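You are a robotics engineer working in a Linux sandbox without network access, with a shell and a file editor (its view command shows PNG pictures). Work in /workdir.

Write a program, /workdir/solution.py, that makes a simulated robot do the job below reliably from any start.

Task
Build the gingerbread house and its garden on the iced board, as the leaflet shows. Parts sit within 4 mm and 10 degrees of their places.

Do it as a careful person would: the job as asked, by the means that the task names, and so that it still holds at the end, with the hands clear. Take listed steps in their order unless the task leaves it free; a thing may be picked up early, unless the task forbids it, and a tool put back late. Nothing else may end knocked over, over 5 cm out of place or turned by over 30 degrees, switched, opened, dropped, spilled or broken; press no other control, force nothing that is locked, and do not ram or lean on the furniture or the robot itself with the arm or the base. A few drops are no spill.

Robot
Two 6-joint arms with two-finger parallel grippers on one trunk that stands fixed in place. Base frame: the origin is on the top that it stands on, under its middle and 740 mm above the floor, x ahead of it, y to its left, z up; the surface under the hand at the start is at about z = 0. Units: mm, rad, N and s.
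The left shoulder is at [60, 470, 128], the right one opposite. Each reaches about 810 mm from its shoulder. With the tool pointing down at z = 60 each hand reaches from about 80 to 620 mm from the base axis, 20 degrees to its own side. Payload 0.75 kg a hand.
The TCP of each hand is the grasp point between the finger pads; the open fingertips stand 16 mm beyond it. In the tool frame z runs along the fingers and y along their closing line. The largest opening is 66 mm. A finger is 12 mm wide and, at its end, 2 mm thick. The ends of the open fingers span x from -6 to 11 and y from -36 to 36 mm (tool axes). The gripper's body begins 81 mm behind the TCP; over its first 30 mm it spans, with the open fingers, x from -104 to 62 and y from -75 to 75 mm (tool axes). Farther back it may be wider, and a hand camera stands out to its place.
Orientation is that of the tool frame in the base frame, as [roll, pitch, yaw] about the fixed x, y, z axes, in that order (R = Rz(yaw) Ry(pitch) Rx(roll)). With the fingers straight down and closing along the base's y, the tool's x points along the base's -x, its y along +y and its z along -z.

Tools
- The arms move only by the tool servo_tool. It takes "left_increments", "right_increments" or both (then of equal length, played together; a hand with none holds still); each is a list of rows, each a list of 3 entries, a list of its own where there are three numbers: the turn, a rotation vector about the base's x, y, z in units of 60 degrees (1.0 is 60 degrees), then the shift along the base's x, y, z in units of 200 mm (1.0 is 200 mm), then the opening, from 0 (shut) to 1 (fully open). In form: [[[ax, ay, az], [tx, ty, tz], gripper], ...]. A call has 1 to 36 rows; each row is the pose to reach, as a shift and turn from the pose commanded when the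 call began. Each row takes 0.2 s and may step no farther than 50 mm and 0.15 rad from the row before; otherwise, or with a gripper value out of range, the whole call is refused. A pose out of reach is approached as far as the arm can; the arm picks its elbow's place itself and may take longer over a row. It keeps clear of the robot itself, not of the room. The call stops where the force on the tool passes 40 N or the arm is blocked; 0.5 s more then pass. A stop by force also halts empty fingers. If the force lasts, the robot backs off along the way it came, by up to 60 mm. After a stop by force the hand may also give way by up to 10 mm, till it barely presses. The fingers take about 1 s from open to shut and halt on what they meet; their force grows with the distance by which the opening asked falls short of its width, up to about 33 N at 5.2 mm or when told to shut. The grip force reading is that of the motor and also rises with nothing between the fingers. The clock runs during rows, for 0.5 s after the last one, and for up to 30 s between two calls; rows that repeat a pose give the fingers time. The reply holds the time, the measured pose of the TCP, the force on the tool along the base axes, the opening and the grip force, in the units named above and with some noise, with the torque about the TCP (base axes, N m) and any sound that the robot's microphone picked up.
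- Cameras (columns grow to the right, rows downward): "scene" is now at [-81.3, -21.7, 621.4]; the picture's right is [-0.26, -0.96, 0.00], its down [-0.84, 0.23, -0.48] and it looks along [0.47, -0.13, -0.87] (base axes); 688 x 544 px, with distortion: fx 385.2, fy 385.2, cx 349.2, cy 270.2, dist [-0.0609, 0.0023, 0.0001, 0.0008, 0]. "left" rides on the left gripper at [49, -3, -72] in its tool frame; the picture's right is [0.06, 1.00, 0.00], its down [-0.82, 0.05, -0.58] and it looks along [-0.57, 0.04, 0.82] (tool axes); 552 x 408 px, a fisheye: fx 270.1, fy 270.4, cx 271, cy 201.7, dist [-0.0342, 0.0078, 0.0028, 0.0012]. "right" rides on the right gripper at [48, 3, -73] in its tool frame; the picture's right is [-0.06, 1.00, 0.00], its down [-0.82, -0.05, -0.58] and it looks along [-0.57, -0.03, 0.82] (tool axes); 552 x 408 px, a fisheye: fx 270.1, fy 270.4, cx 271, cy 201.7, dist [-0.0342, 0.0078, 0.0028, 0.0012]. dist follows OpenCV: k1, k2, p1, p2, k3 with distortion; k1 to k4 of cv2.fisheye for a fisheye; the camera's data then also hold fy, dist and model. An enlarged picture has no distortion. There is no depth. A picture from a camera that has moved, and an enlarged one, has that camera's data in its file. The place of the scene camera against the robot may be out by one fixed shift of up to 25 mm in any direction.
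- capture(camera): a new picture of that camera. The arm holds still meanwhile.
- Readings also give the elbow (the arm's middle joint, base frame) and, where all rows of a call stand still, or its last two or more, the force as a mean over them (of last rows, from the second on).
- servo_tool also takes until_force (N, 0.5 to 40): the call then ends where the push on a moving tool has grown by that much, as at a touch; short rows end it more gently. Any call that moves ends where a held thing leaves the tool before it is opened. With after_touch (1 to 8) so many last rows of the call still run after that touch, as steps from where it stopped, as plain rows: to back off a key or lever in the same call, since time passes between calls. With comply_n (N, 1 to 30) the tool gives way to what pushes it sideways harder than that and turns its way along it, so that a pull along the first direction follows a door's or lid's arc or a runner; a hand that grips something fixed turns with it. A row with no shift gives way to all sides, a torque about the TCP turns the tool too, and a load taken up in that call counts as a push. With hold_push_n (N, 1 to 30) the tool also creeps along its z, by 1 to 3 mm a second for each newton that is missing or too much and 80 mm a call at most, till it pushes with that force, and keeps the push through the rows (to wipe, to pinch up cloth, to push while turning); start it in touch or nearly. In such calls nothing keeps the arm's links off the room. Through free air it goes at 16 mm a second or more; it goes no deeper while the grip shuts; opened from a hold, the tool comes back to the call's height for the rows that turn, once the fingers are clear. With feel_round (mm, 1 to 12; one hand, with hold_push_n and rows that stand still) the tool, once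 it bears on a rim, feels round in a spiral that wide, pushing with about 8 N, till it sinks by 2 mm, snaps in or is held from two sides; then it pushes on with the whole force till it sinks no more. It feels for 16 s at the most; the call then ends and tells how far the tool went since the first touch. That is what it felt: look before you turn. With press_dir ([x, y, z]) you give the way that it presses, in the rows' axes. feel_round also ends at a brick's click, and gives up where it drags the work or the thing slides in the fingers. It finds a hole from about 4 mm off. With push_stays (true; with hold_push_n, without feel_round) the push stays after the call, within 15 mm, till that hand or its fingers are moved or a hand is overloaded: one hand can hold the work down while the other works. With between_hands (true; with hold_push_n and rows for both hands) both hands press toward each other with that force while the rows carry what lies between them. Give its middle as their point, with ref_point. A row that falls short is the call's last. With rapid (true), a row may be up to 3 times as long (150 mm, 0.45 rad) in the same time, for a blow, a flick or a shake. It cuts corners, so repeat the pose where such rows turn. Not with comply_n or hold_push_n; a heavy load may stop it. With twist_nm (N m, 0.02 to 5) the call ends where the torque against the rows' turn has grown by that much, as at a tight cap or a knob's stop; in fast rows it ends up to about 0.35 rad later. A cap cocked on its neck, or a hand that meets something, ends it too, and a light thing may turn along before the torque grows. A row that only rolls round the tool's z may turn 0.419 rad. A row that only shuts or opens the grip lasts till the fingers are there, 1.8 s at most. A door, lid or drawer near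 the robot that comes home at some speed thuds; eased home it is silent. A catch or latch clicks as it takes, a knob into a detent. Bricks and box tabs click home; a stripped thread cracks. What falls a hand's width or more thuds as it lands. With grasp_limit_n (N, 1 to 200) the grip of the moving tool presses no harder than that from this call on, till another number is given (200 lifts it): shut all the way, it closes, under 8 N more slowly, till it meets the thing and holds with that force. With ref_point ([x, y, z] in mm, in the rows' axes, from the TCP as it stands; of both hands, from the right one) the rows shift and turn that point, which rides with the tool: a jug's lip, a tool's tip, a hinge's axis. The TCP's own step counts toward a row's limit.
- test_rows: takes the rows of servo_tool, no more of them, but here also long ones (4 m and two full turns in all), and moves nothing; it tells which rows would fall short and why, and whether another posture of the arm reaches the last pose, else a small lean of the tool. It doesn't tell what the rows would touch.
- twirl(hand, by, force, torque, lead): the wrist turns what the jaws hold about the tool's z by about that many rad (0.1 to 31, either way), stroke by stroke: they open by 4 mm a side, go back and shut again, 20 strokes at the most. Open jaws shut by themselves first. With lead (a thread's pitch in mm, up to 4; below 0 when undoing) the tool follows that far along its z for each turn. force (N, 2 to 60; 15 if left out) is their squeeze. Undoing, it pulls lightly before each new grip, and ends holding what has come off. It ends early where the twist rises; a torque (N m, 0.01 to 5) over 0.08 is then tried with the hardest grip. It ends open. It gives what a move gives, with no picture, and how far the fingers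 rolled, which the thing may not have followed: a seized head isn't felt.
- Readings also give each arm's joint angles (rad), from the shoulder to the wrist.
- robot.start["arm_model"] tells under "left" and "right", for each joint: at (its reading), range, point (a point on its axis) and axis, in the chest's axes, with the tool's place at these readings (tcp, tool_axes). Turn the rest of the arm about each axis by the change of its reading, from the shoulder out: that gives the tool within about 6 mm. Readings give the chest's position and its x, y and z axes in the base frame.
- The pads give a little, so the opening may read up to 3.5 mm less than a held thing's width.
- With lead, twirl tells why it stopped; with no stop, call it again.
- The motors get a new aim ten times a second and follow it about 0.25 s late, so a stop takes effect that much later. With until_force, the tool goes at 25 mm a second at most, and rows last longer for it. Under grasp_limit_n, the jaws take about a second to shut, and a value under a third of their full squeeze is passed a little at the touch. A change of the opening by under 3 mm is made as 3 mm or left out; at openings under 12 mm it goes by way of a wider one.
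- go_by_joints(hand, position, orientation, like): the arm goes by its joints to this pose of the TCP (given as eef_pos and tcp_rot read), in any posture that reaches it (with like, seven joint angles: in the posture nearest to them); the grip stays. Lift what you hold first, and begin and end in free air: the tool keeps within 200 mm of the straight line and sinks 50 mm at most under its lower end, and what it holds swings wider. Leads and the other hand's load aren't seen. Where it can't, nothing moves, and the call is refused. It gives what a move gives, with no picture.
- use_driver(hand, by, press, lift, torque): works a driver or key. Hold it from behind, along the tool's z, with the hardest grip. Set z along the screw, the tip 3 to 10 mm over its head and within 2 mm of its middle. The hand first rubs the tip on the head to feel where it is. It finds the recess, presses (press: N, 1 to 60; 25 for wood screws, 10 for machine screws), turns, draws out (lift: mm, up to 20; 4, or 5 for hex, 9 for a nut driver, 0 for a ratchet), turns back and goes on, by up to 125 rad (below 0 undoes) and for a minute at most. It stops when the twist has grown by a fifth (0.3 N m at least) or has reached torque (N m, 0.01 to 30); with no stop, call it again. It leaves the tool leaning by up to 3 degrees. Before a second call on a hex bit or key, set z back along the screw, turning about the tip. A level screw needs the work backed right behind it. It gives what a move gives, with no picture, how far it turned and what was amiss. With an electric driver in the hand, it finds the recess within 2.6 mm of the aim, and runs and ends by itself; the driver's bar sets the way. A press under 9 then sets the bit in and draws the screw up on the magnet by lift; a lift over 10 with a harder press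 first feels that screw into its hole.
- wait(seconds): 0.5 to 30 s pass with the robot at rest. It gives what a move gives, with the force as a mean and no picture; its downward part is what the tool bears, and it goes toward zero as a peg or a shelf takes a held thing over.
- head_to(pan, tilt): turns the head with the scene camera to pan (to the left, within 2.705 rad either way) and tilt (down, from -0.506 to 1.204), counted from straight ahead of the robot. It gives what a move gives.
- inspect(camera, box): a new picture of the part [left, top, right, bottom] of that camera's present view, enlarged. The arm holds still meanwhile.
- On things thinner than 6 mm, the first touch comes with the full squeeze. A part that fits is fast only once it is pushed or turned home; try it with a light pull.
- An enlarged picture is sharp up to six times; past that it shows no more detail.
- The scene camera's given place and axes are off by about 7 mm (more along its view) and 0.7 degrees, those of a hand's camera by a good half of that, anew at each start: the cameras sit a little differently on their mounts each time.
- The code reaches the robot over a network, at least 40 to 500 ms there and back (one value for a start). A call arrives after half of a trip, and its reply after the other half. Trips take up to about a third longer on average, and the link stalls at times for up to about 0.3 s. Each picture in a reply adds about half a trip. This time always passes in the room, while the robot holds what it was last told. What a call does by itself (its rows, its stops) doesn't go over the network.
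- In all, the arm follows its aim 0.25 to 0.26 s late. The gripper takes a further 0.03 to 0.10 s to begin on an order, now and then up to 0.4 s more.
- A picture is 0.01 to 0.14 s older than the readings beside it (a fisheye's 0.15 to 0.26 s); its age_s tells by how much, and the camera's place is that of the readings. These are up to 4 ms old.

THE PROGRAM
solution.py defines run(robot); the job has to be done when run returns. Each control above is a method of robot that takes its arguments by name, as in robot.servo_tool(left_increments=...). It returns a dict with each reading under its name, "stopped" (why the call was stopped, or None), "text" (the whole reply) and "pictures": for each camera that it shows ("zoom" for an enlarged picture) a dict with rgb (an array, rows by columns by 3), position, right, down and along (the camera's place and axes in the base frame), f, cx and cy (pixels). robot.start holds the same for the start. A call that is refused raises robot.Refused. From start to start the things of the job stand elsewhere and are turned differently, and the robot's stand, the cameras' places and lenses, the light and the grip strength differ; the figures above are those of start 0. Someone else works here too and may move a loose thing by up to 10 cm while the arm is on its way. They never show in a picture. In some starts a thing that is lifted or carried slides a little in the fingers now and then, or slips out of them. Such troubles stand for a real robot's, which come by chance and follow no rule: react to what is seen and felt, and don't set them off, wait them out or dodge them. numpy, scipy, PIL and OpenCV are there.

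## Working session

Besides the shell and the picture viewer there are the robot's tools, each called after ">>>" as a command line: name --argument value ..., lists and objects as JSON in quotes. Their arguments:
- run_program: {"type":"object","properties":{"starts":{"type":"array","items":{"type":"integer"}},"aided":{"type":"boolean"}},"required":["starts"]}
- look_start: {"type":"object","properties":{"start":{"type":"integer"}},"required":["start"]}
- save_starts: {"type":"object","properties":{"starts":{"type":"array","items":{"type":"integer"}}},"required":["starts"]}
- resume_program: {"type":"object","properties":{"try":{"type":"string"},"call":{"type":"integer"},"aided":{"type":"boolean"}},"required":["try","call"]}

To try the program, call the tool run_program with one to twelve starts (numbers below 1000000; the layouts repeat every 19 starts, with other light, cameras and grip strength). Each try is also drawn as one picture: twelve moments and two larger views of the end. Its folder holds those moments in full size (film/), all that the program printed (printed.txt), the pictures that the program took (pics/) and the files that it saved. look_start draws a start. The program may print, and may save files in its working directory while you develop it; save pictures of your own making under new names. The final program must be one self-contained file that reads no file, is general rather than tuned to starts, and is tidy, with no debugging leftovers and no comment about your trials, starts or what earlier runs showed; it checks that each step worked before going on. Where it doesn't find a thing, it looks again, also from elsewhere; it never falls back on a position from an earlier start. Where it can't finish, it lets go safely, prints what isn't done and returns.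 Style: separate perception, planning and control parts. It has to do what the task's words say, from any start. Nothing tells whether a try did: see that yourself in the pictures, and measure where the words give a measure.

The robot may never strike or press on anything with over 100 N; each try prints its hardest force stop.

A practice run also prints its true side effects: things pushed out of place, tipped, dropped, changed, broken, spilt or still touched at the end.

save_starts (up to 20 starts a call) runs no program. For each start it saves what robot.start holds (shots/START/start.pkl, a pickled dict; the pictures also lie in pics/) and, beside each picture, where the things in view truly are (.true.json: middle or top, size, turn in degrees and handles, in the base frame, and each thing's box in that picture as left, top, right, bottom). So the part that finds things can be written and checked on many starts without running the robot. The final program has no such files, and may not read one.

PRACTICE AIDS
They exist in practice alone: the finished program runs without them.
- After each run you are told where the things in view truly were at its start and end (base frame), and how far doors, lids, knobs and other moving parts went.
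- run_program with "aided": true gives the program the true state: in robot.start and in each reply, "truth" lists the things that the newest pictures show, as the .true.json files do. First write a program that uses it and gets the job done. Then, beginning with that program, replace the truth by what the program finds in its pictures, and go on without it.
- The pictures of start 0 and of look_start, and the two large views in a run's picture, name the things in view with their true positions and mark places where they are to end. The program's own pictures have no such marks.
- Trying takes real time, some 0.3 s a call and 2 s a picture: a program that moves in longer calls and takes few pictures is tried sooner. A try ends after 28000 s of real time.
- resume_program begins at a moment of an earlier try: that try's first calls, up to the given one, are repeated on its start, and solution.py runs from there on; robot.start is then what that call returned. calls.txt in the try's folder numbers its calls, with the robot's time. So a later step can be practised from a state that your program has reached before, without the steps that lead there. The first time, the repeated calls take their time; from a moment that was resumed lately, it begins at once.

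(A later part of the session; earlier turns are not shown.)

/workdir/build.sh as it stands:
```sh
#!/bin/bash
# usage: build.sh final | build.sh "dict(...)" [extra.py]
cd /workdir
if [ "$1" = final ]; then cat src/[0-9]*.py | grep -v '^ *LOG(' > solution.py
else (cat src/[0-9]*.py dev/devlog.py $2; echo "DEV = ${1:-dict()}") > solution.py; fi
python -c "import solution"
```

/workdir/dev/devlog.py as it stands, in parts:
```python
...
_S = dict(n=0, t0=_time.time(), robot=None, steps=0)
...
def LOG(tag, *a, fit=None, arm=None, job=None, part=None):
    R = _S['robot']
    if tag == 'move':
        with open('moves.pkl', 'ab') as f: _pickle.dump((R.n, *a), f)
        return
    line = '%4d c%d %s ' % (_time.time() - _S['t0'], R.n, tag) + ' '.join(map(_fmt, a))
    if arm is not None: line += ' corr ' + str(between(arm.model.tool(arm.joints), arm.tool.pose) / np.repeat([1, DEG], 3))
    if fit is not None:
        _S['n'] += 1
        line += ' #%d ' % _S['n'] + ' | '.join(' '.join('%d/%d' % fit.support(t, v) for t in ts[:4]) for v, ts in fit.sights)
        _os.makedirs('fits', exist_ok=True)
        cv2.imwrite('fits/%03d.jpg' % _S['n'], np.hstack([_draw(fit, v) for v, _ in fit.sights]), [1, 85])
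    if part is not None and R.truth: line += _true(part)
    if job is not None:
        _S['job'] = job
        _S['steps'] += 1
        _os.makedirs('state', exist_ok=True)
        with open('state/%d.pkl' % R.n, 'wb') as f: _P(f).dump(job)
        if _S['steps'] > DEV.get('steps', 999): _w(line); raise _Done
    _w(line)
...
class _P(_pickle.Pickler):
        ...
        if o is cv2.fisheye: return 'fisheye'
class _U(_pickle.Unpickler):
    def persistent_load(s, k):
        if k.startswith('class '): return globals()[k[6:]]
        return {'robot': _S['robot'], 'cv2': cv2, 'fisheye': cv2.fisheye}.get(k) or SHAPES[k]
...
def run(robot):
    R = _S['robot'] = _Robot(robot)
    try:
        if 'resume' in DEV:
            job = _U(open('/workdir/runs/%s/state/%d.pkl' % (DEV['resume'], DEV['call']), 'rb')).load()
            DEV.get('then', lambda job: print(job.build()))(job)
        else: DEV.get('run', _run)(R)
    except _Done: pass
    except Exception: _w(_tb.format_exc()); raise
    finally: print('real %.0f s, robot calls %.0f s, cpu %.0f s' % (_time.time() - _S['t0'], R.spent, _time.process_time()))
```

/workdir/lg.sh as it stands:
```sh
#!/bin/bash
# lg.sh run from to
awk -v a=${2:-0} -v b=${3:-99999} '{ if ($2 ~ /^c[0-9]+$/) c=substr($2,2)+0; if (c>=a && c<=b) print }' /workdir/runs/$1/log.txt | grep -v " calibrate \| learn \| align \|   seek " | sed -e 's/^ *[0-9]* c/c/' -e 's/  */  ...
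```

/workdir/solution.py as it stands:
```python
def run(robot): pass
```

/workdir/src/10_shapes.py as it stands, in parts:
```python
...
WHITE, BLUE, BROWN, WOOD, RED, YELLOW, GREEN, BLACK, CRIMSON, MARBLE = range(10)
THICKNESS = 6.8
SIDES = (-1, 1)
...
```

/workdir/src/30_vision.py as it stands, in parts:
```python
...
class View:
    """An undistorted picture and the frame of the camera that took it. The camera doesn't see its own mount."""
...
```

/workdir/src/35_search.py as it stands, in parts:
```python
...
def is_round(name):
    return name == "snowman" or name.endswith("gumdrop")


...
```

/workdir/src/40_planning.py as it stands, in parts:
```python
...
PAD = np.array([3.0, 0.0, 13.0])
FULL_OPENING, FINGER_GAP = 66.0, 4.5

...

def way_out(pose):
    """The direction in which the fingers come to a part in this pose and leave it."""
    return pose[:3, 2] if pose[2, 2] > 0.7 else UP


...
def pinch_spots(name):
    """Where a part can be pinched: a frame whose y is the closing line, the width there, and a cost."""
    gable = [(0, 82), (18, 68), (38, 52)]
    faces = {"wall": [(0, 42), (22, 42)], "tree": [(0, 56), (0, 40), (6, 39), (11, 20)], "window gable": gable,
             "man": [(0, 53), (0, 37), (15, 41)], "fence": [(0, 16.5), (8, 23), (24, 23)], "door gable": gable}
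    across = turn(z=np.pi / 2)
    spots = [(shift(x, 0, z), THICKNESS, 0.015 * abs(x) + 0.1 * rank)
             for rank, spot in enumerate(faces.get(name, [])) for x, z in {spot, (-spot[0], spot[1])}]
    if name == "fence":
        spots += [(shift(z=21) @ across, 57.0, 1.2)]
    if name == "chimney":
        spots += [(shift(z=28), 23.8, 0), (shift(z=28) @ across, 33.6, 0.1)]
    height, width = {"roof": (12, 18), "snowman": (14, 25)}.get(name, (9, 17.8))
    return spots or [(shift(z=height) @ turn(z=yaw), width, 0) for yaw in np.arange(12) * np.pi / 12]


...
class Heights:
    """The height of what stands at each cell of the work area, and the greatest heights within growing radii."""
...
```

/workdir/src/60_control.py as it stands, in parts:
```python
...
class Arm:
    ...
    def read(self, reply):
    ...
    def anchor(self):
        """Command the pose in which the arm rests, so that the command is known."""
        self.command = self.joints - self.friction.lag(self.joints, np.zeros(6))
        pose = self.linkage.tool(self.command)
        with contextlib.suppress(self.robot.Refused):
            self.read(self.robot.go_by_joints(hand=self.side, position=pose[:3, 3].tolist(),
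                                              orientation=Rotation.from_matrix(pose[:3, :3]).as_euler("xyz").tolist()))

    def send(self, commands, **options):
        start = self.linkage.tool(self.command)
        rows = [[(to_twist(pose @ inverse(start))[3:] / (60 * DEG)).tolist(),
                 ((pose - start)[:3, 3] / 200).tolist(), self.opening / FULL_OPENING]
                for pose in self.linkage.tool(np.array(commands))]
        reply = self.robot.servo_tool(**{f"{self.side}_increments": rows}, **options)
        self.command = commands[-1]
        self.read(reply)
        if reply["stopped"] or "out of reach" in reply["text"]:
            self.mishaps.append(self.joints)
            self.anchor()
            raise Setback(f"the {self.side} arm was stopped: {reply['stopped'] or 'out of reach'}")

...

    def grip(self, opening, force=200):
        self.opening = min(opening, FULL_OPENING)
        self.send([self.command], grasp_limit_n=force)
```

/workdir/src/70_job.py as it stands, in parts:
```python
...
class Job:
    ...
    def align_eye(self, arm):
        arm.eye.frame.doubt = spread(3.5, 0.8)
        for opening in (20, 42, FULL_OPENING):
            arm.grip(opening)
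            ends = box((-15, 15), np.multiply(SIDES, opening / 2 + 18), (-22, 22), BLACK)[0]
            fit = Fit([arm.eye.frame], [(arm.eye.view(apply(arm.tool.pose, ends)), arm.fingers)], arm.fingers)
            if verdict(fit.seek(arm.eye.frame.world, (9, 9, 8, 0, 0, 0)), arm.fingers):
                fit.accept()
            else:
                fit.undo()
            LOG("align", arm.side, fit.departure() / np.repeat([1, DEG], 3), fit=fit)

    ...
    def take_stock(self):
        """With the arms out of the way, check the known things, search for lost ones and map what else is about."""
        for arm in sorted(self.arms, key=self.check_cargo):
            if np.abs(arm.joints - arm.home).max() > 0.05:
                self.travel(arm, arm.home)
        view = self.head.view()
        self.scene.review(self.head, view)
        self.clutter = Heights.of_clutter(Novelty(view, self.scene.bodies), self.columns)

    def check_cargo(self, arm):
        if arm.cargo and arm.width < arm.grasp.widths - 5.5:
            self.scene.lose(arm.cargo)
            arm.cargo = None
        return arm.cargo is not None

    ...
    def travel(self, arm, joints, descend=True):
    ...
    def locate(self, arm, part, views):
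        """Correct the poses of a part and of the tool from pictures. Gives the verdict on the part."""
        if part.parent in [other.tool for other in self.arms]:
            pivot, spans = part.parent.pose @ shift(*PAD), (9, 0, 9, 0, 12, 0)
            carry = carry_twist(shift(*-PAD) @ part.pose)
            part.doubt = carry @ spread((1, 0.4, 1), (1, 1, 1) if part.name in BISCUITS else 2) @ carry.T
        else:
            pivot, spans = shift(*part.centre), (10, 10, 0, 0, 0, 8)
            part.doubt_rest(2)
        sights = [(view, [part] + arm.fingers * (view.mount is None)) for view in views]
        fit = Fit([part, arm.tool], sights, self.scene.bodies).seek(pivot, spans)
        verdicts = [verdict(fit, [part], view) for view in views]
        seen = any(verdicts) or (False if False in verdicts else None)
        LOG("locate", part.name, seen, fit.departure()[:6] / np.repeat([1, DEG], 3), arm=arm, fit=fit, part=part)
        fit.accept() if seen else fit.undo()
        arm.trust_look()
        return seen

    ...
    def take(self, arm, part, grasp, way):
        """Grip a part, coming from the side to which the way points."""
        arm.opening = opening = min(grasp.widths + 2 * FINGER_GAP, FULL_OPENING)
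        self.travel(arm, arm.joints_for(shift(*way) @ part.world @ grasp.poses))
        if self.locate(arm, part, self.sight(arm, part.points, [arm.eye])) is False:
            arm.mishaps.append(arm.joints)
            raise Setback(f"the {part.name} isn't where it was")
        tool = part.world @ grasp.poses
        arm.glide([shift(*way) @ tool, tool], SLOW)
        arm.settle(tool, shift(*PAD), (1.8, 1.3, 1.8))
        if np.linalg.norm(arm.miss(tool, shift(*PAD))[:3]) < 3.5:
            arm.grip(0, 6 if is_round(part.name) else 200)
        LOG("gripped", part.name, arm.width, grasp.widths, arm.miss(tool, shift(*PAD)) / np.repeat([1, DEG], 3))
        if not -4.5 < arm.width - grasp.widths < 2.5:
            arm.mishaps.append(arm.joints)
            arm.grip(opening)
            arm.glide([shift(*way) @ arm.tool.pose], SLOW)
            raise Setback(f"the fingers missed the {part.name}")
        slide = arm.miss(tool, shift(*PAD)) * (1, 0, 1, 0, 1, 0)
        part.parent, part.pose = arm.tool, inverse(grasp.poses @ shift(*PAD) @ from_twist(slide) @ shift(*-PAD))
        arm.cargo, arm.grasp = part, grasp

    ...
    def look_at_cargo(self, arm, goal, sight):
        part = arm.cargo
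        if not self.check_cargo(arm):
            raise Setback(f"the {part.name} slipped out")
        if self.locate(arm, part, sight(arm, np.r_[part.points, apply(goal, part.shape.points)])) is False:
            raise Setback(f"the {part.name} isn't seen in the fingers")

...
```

```bash
cd /workdir && cat > dev/ed.py <<'E'
def sub(f,a,b,n=1):
    f='/workdir/'+f; s=open(f).read(); assert s.count(a)>=1,(f,a); assert n==0 or s.count(a)==n,(f,a,s.count(a)); open(f,'w').write(s.replace(a,b))
def cut(f,a,b,new):
    f='/workdir/'+f; s=open(f).read(); i=s.index(a); j=s.index(b,i) if b else len(s); open(f,'w').write(s[:i]+new+s[j:])
H,SH,KI,VI,SE,PL,EY,CO,JO=('src/%s.py'%n for n in '00_head 10_shapes 20_kinematics 30_vision 35_search 40_planning 55_eye 60_control 70_job'.split())
E
python - <<'E'
exec(open('dev/ed.py').read())
sub(SH,'THICKNESS = 6.8','THICKNESS = 6.0')
sub(PL,'''def way_out(pose):''','''def squeeze(name):
    """A grip that holds a part without harm: sweets dent, and a roof is held by its sweet."""
    return 11 if name in BISCUITS or name == "chimney" else 6


def way_out(pose):''')
sub(PL,'"wall": [(0, 42), (22, 42)]','"wall": [(0, 33), (0, 44), (22, 45)]')
sub(PL,'FULL_OPENING, FINGER_GAP = 66.0, 4.5','FULL_OPENING, FINGER_GAP = 66.0, 4.7')
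sub(CO,'''            self.mishaps.append(self.joints)
            self.anchor()
''','''            self.robot.wait(seconds=1.5)
            self.mishaps.append(self.joints)
            self.anchor()
''')
sub(CO,'''    def grip(self, opening, force=200):
        self.opening = min(opening, FULL_OPENING)
        self.send([self.command], grasp_limit_n=force)''','''    def open(self, opening):
        self.opening = min(opening, FULL_OPENING)
        self.send([self.command])

    def shut(self, force):
        self.opening = 0
        self.send([self.command], grasp_limit_n=force)''')
sub(JO,'arm.grip(0, 6 if is_round(part.name) else 200)','arm.shut(squeeze(part.name))')
sub(JO,'arm.grip(','arm.open(',0)
sub(JO,'arm.width < arm.grasp.widths - 5.5','arm.width < 0.4 * arm.grasp.widths')
sub(JO,'if not -4.5 < arm.width - grasp.widths < 2.5:','if abs(arm.width - grasp.widths + 0.5) > 2.5 + 0.05 * grasp.widths:')
sub(JO,'''        for arm in sorted(self.arms, key=self.check_cargo):
            if np.abs(arm.joints - arm.home).max() > 0.05:
                self.travel(arm, arm.home)
''','''        for arm in sorted(self.arms, key=self.check_cargo) * 3:
            if np.abs(arm.joints - arm.home).max() > 0.05:
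                with contextlib.suppress(Setback):
                    self.travel(arm, arm.home)
            self.check_cargo(arm)
''')
sub(JO,'(9, 0, 9, 0, 12, 0)','(14, 0, 14, 0, 12, 0)')
sub(JO,'''        if part.parent in [other.tool for other in self.arms]:
''','''        LOG("shot", self, arm, part, views)
        if part.parent in [other.tool for other in self.arms]:
''')
sub(JO,'''        if not self.check_cargo(arm):
''','''        LOG("width", arm.width)
        if not self.check_cargo(arm):
''')
D='dev/devlog.py'
sub(D,'''    line = '%4d c%d %s ' %''','''    if tag == 'shot':
        _os.makedirs('shots', exist_ok=True)
        with open('shots/%03d.pkl' % (_S['n'] + 1), 'wb') as f: _P(f).dump((*a, R.truth))
        return
    line = '%4d c%d %s ' %''')
sub(D,'''class _U(_pickle.Unpickler):''','''    def reducer_override(s, o):
        if isinstance(o, View): return View, (dict(f=o.f, cx=o.middle[0], cy=o.middle[1], rgb=o.rgb.astype(np.uint8)), o.camera, o.cast, o.mount)
        if isinstance(o, np.ndarray) and o.shape == tuple(Heights.SIZE) and o.dtype == np.float32: return np.asarray, (o.astype(np.int16), np.dtype('float32'))
        return NotImplemented
_vi = View.__init__
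def _vi2(s, p, c, cast, m=None): _vi(s, p, c, cast, m); s.cast = cast
View.__init__ = _vi2
class _U(_pickle.Unpickler):''')
E
./build.sh "dict(steps=32)" && echo ok; df -h /workdir | tail -1
```

```text
ok
/dev/vda        252G  3.1G   79G   4% /
```

>>> run_program --starts '[4,0,7,1]' --aided true

```text
start 4: the program ran to its end; ended at 317 s after 145 calls; force stops 0; side effects: ginger side0 is still touched; picture: runs/017_start4/film.png
truly, at the start (base frame, mm): iced cake board middle [358.0, -37.0, 11.0], turned -89.0 degrees; window gable middle [490.0, 249.0, 62.0], turned -76.0 degrees; door gable middle [449.0, 239.0, 62.0], turned -76.0 degrees; gingerbread wall middle [367.0, 218.0, 40.0], turned -76.0 degrees; gingerbread wall middle [408.0, 229.0, 40.0], turned -76.0 degrees; gingerbread roof middle [128.0, 112.0, 10.0], turned -178.0 degrees; gingerbread roof middle [136.0, 300.0, 10.0], turned 150.0 degrees; gingerbread chimney middle [295.0, 199.0, 20.0], turned -1.0 degrees; gingerbread tree middle [460.0, -235.0, 50.0], turned -90.0 degrees; gingerbread tree middle [502.0, -235.0, 50.0], turned -90.0 degrees; gingerbread man middle [418.0, -235.0, 44.0], turned -90.0 degrees; sugar snowman middle [152.0, -325.0, 24.0], turned 146.0 degrees; gingerbread fence middle [334.0, -235.0, 29.0], turned -90.0 degrees; gingerbread fence middle [376.0, -235.0, 29.0], turned -90.0 degrees; red gumdrop middle [389.0, -391.0, 9.0], turned -17.0 degrees; red gumdrop middle [426.0, -330.0, 9.0], turned 17.0 degrees
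truly, at the end (base frame, mm): iced cake board middle [358.0, -37.0, 11.0], turned -89.0 degrees; window gable middle [451.0, -37.0, 66.0], turned -89.0 degrees; door gable middle [449.0, 239.0, 62.0], turned -76.0 degrees; gingerbread wall middle [289.0, 477.0, 257.0], turned -1.0 degrees; gingerbread wall middle [408.0, 229.0, 40.0], turned -76.0 degrees; gingerbread roof middle [128.0, 112.0, 10.0], turned -178.0 degrees; gingerbread roof middle [136.0, 300.0, 10.0], turned 150.0 degrees; gingerbread chimney middle [295.0, 199.0, 20.0], turned -1.0 degrees; gingerbread tree middle [460.0, -235.0, 50.0], turned -90.0 degrees; gingerbread tree middle [502.0, -235.0, 50.0], turned -90.0 degrees; gingerbread man middle [418.0, -235.0, 44.0], turned -90.0 degrees; sugar snowman middle [152.0, -325.0, 24.0], turned 146.0 degrees; gingerbread fence middle [334.0, -235.0, 29.0], turned -90.0 degrees; gingerbread fence middle [376.0, -235.0, 29.0], turned -90.0 degrees; red gumdrop middle [389.0, -391.0, 9.0], turned -17.0 degrees; red gumdrop middle [426.0, -330.0, 9.0], turned 17.0 degrees
left wall: the wall didn't go home
left wall: the wall isn't seen in the fingers
left wall: the wall isn't seen in the fingers
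left wall: the wall isn't seen in the fingers
left wall: the wall isn't seen in the fingers
left wall: the wall isn't seen in the fingers
left wall: the wall isn't seen in the fingers
Not done: left wall, right wall, door gable, left roof, right roof, chimney, left tree, right tree, snowman, man, left red gumdrop, right red gumdrop, left yellow gumdrop, right yellow gumdrop, left green gumdrop, right green gumdrop, left fence, right fence
real 469 s, robot calls 436 s, cpu 34 s

start 0: the program ran to its end; ended at 849 s after 418 calls; force stops 0; side effects: ginger drop0 is still touched; picture: runs/017_start0/film.png
truly, at the start (base frame, mm): iced cake board middle [342.0, -131.0, 11.0], turned 87.0 degrees; window gable middle [492.0, 106.0, 62.0], turned -94.0 degrees; door gable middle [450.0, 109.0, 62.0], turned -94.0 degrees; gingerbread wall middle [366.0, 115.0, 40.0], turned -94.0 degrees; gingerbread wall middle [408.0, 112.0, 40.0], turned -94.0 degrees; gingerbread roof middle [263.0, 96.0, 10.0], turned -104.0 degrees; gingerbread roof middle [193.0, 260.0, 10.0], turned -89.0 degrees; gingerbread chimney middle [97.0, 31.0, 20.0], turned 159.0 degrees; gingerbread tree middle [432.0, -332.0, 50.0], turned -95.0 degrees; gingerbread tree middle [474.0, -335.0, 50.0], turned -95.0 degrees; gingerbread man middle [390.0, -328.0, 44.0], turned -95.0 degrees; sugar snowman middle [138.0, -251.0, 24.0], turned -139.0 degrees; gingerbread fence middle [307.0, -321.0, 29.0], turned -95.0 degrees; gingerbread fence middle [349.0, -325.0, 29.0], turned -95.0 degrees; red gumdrop middle [212.0, -531.0, 9.0], turned -11.0 degrees; red gumdrop middle [179.0, -83.0, 9.0], turned -99.0 degrees
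truly, at the end (base frame, mm): iced cake board middle [342.0, -131.0, 11.0], turned 87.0 degrees; window gable middle [249.0, -127.0, 66.0], turned -93.0 degrees; door gable middle [336.0, -131.0, 66.0], turned -93.0 degrees; gingerbread wall middle [289.0, -173.0, 44.0], turned -3.0 degrees; gingerbread wall middle [293.0, -86.0, 44.0], turned -3.0 degrees; gingerbread roof middle [290.0, -169.0, 98.0], turned 87.0 degrees; gingerbread roof middle [294.0, -90.0, 98.0], turned -93.0 degrees; gingerbread chimney middle [293.0, -129.0, 135.0], turned -93.0 degrees; gingerbread tree middle [286.0, -230.0, 54.0], turned -93.0 degrees; gingerbread tree middle [297.0, -28.0, 54.0], turned 87.0 degrees; gingerbread man middle [379.0, -222.0, 48.0], turned 87.0 degrees; sugar snowman middle [388.0, -44.0, 38.0], turned -58.0 degrees; gingerbread fence middle [307.0, -321.0, 29.0], turned -95.0 degrees; gingerbread fence middle [349.0, -325.0, 29.0], turned -95.0 degrees; red gumdrop middle [285.0, -476.0, 258.0], turned 107.0 degrees; red gumdrop middle [179.0, -83.0, 9.0], turned -99.0 degrees
door gable: the door gable isn't where it was
door gable: the door gable didn't go home
chimney: the chimney isn't seen in the fingers
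left red gumdrop: the red gumdrop isn't seen in the fingers
left red gumdrop: the red gumdrop isn't seen in the fingers
left red gumdrop: the red gumdrop isn't seen in the fingers
left red gumdrop: the red gumdrop isn't seen in the fingers
left red gumdrop: the red gumdrop isn't seen in the fingers
left red gumdrop: the red gumdrop isn't seen in the fingers
left red gumdrop: the red gumdrop isn't seen in the fingers
Not done: left red gumdrop, right red gumdrop, left yellow gumdrop, right yellow gumdrop, left green gumdrop, right green gumdrop, left fence, right fence
real 1229 s, robot calls 1123 s, cpu 108 s

start 7: the program ran to its end; ended at 384 s after 236 calls; force stops 0; side effects: none; picture: runs/017_start7/film.png
truly, at the start (base frame, mm): iced cake board middle [369.0, 20.0, 11.0], turned -93.0 degrees; window gable middle [414.0, 292.0, 62.0], turned -73.0 degrees; door gable middle [373.0, 281.0, 62.0], turned -73.0 degrees; gingerbread wall middle [293.0, 257.0, 40.0], turned -73.0 degrees; gingerbread wall middle [333.0, 269.0, 40.0], turned -73.0 degrees; gingerbread roof middle [130.0, 97.0, 10.0], turned -4.0 degrees; gingerbread roof middle [76.0, 247.0, 10.0], turned -31.0 degrees; gingerbread chimney middle [266.0, 457.0, 20.0], turned 19.0 degrees; gingerbread tree middle [406.0, -216.0, 50.0], turned -95.0 degrees; gingerbread tree middle [448.0, -220.0, 50.0], turned -95.0 degrees; gingerbread man middle [364.0, -213.0, 44.0], turned -95.0 degrees; sugar snowman middle [114.0, -42.0, 24.0], turned -115.0 degrees; gingerbread fence middle [281.0, -206.0, 29.0], turned -95.0 degrees; gingerbread fence middle [323.0, -209.0, 29.0], turned -95.0 degrees; red gumdrop middle [217.0, -131.0, 9.0], turned 85.0 degrees; red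 gumdrop middle [331.0, -337.0, 9.0], turned -45.0 degrees
truly, at the end (base frame, mm): iced cake board middle [369.0, 20.0, 11.0], turned -93.0 degrees; window gable middle [462.0, 16.0, 66.0], turned -94.0 degrees; door gable middle [375.0, 21.0, 66.0], turned -93.0 degrees; gingerbread wall middle [423.0, 60.0, 44.0], turned 177.0 degrees; gingerbread wall middle [417.0, -26.0, 44.0], turned 176.0 degrees; gingerbread roof middle [422.0, 58.0, 98.0], turned -93.0 degrees; gingerbread roof middle [411.0, -144.0, 20.0], turned 85.0 degrees; gingerbread chimney middle [266.0, 457.0, 20.0], turned 19.0 degrees; gingerbread tree middle [406.0, -216.0, 50.0], turned -95.0 degrees; gingerbread tree middle [448.0, -220.0, 50.0], turned -95.0 degrees; gingerbread man middle [364.0, -213.0, 44.0], turned -95.0 degrees; sugar snowman middle [114.0, -42.0, 24.0], turned -115.0 degrees; gingerbread fence middle [281.0, -206.0, 29.0], turned -95.0 degrees; gingerbread fence middle [323.0, -209.0, 29.0], turned -95.0 degrees; red gumdrop middle [217.0, -131.0, 9.0], turned 85.0 degrees; red gumdrop middle [331.0, -337.0, 9.0], turned -45.0 degrees
right roof: the roof didn't go home
right roof: the left arm can't reach on from here
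right roof: no roof is to be seen
right roof: no roof is to be seen
right roof: no roof is to be seen
right roof: no roof is to be seen
right roof: no roof is to be seen
Not done: right roof, chimney, left tree, right tree, snowman, man, left red gumdrop, right red gumdrop, left yellow gumdrop, right yellow gumdrop, left green gumdrop, right green gumdrop, left fence, right fence
real 607 s, robot calls 539 s, cpu 69 s

start 1: the program ran to its end; ended at 321 s after 154 calls; force stops 0; side effects: none; picture: runs/017_start1/film.png
truly, at the start (base frame, mm): iced cake board middle [398.0, -47.0, 11.0], turned -90.0 degrees; window gable middle [483.0, 204.0, 62.0], turned -78.0 degrees; door gable middle [442.0, 195.0, 62.0], turned -78.0 degrees; gingerbread wall middle [360.0, 177.0, 40.0], turned -78.0 degrees; gingerbread wall middle [401.0, 186.0, 40.0], turned -78.0 degrees; gingerbread roof middle [191.0, -132.0, 10.0], turned 154.0 degrees; gingerbread roof middle [181.0, 314.0, 10.0], turned -61.0 degrees; gingerbread chimney middle [121.0, 200.0, 20.0], turned -14.0 degrees; gingerbread tree middle [433.0, -241.0, 50.0], turned -88.0 degrees; gingerbread tree middle [475.0, -240.0, 50.0], turned -88.0 degrees; gingerbread man middle [391.0, -243.0, 44.0], turned -88.0 degrees; sugar snowman middle [266.0, -324.0, 24.0], turned -36.0 degrees; gingerbread fence middle [307.0, -245.0, 29.0], turned -88.0 degrees; gingerbread fence middle [349.0, -244.0, 29.0], turned -88.0 degrees; red gumdrop middle [138.0, -349.0, 9.0], turned -56.0 degrees; red gumdrop middle [214.0, 50.0, 9.0], turned 180.0 degrees
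truly, at the end (base frame, mm): iced cake board middle [398.0, -47.0, 11.0], turned -90.0 degrees; window gable middle [492.0, -47.0, 66.0], turned -90.0 degrees; door gable middle [442.0, 195.0, 62.0], turned -78.0 degrees; gingerbread wall middle [448.0, -4.0, 44.0], turned -179.0 degrees; gingerbread wall middle [401.0, 186.0, 40.0], turned -78.0 degrees; gingerbread roof middle [191.0, -132.0, 10.0], turned 154.0 degrees; gingerbread roof middle [181.0, 314.0, 10.0], turned -61.0 degrees; gingerbread chimney middle [121.0, 200.0, 20.0], turned -14.0 degrees; gingerbread tree middle [433.0, -241.0, 50.0], turned -88.0 degrees; gingerbread tree middle [475.0, -240.0, 50.0], turned -88.0 degrees; gingerbread man middle [391.0, -243.0, 44.0], turned -88.0 degrees; sugar snowman middle [266.0, -324.0, 24.0], turned -36.0 degrees; gingerbread fence middle [307.0, -245.0, 29.0], turned -88.0 degrees; gingerbread fence middle [349.0, -244.0, 29.0], turned -88.0 degrees; red gumdrop middle [138.0, -349.0, 9.0], turned -56.0 degrees; red gumdrop middle [214.0, 50.0, 9.0], turned 180.0 degrees
window gable: the window gable isn't where it was
window gable: the board isn't where it was
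left wall: the wall isn't where it was
left wall: the wall didn't stay
right wall: the wall isn't where it was
right wall: the wall isn't where it was
right wall: the wall isn't where it was
right wall: the wall isn't where it was
right wall: the wall isn't where it was
right wall: the wall isn't where it was
right wall: the wall isn't where it was
Not done: right wall, door gable, left roof, right roof, chimney, left tree, right tree, snowman, man, left red gumdrop, right red gumdrop, left yellow gumdrop, right yellow gumdrop, left green gumdrop, right green gumdrop, left fence, right fence
real 449 s, robot calls 412 s, cpu 38 s
```

```bash
cd /workdir && F='grep -v ^c[0-9]*.\(board\|settle\|confirm\|step\|plan\)'; ./lg.sh 017_start4 82 112 170 | $F; echo; ./lg.sh 017_start1 60 135 170 | grep -v '^c[0-9]*.\(settle\|confirm\|step\|plan\)' | sed 's/corr \[[^]]*\]//'
```

```text
c86 locate wall True [0.3 -0. 0.1 0. -0. 0.2] corr [0. -0. 0.3 0. 0. 0.] #41 69/121 ERR [-0.6 -0.2 -1.] tilt 1/0
c88 gripped wall 5.90 6.00 [0.3 0.7 1.8 -0.1 0.2 -0.]
c90 width 5.90
c92 locate wall True [-1.3 0.2 1.2 0.1 1.7 0.] corr [-0.3 0. 0.3 -0. 0.1 0.1] #43 124/132 | 10/10 0/0 1/2 ERR [-0.1 -0.4 -0.2] tilt 1/0
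c93 width 5.90
c95 locate wall True [-3.7 0. 3.2 -0. 1.1 -0.] corr [0. -0.2 0.8 0.1 -0. 0.1] #45 116/136 | 0/0 0/0 0/0 ERR [-3.9 -0.2 4.1] tilt 1/2
c97 lowered wall [0.6 0.3 0.7 -0.1 -0.1 -0.1]
c98 lowered wall [-0.2 1. 3.2 0.2 0.1 0.2]
 PRINT left wall: the wall didn't go home
c102 agreement wall 0.88 0.97
c105 width 5.90
c107 locate wall False [-0.4 0. -0.4 0. 0.1 -0.] corr [-0.2 -0.1 0.4 0.1 0.1 0.] #48 2/135 | 0/14 0/0 1/3 ERR [-2.9 -5. 2.5] tilt 0/1
 PRINT left wall: the wall isn't seen in the fingers
c112 width 5.90

c65 locate window gable False [-0.7 -1.1 0.1 -0.9 0. 0.2]  #33 134/258 ERR [-1.2 -0.4 -0.7] tilt 0/0
 PRINT window gable: the window gable isn't where it was
c70 locate window gable True [-0.2 -0.1 -0. -0.3 0. 0.1]  #35 49/49 ERR [-0.7 -0.1 -0.8] tilt 0/0
c72 gripped window gable 6.10 6.00 [0.1 -0.9 -0.3 0.2 0.2 -0.2]
c74 width 6.10
c76 board [0.1 0.1 -0. -0. 0. 0.]  #36 166/332 | 279/544
 PRINT window gable: the board isn't where it was
c79 width 6.10
c81 board [0.1 -0.2 -0. -0. -0. -0.]  #37 141/235 | 267/270
c81 locate window gable True [0.1 0.4 -0.3 0.3 -0.3 0.1]  #38 57/79 | 435/488 20/23 31/57 ERR [-0.8 -1.2 -0.2] tilt 0/0
c82 width 6.10
c84 board [-0.1 0.2 -0.2 -0. -0. 0.]  #39 283/474 | 582/773
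c84 locate window gable True [-0.5 -0.3 -0.9 -0.2 0.3 -0.1]  #40 60/72 | 346/414 23/29 12/53 ERR [-0.8 0.1 -1.] tilt 0/1
c86 lowered window gable [-0.1 0.9 -1.4 -0.1 -0.2 -0.]
c87 lowered window gable [-0.5 0.9 0.3 0.1 -0. -0.1]
c91 board [0.1 -0.2 -0. -0. -0. -0.]  #41 271/466 | 606/772
c91 locate window gable True [-0.3 1.2 -0.1 0.6 -0.1 -0.3]  #42 83/106 | 402/469 16/45 30/53 ERR [-0.2 0.3 -1.2] tilt 0/0
c91 placed window gable [-0.3 1.2 -0.1 0.6 -0.1 -0.3]
c96 locate wall False [-0.5 -0.1 -0. 0.1 -0. 0.]  #44 69/142 ERR [-1.3 -0.5 -1.2] tilt 1/0
 PRINT left wall: the wall isn't where it was
c101 locate wall True [0. 0.2 -0. -0. 0. -0.2]  #46 100/149 ERR [-0.7 -0.2 -1.2] tilt 1/0
c103 gripped wall 5.80 6.00 [-0.1 0.5 1.2 0. 0.1 -0.1]
c105 width 5.80
c107 board [-0.1 0.2 -0. -0. -0. -0.]  #47 235/258 | 598/609
c107 locate wall True [0. -0. 0.5 -0.2 0.3 -0.]  #48 129/135 | 0/0 0/0 0/0 ERR [0.7 -1. -1.3] tilt 0/1
c108 width 5.80
c110 board [0.2 -0.2 0. 0. -0. 0.]  #49 214/328 | 447/505
c110 locate wall True [-0.2 0. 0.1 0. 0.2 0.]  #50 105/121 | 0/0 0/0 0/0 ERR [0.4 -0.6 0.6] tilt 0/1
c112 lowered wall [-0.1 -0.9 -0.9 0. -0.3 0.1]
c113 lowered wall [0. -0. 0.8 0.2 -0.1 0.3]
c117 board [-0.2 0.2 -0.1 -0. -0. 0.]  #51 376/430 | 517/585
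c117 locate wall False [0.1 -0.3 0.1 -0.4 0. 0.7]  #52 58/150 | 5/11 0/0 0/0 ERR [-0. -0.6 -1.3] tilt 0/0
 PRINT left wall: the wall didn't stay
c122 locate wall False [-4.5 -0.2 0.1 0.2 0. -1.3]  #54 90/241 ERR [-5.1 -0.8 -1.] tilt 0/0
 PRINT right wall: the wall isn't where it was
c127 locate wall False [-0.6 -0.2 -0. -1.6 -0. 0.9]  #56 77/189 ERR [-1.3 0.3 -1.1] tilt 2/0
 PRINT right wall: the wall isn't where it was
c132 locate wall False [-0.7 -0.4 0. 0.1 -0. 0.1]  #58 29/119 ERR [-1.3 -0.9 -1.] tilt 0/0
 PRINT right wall: the wall isn't where it was
```

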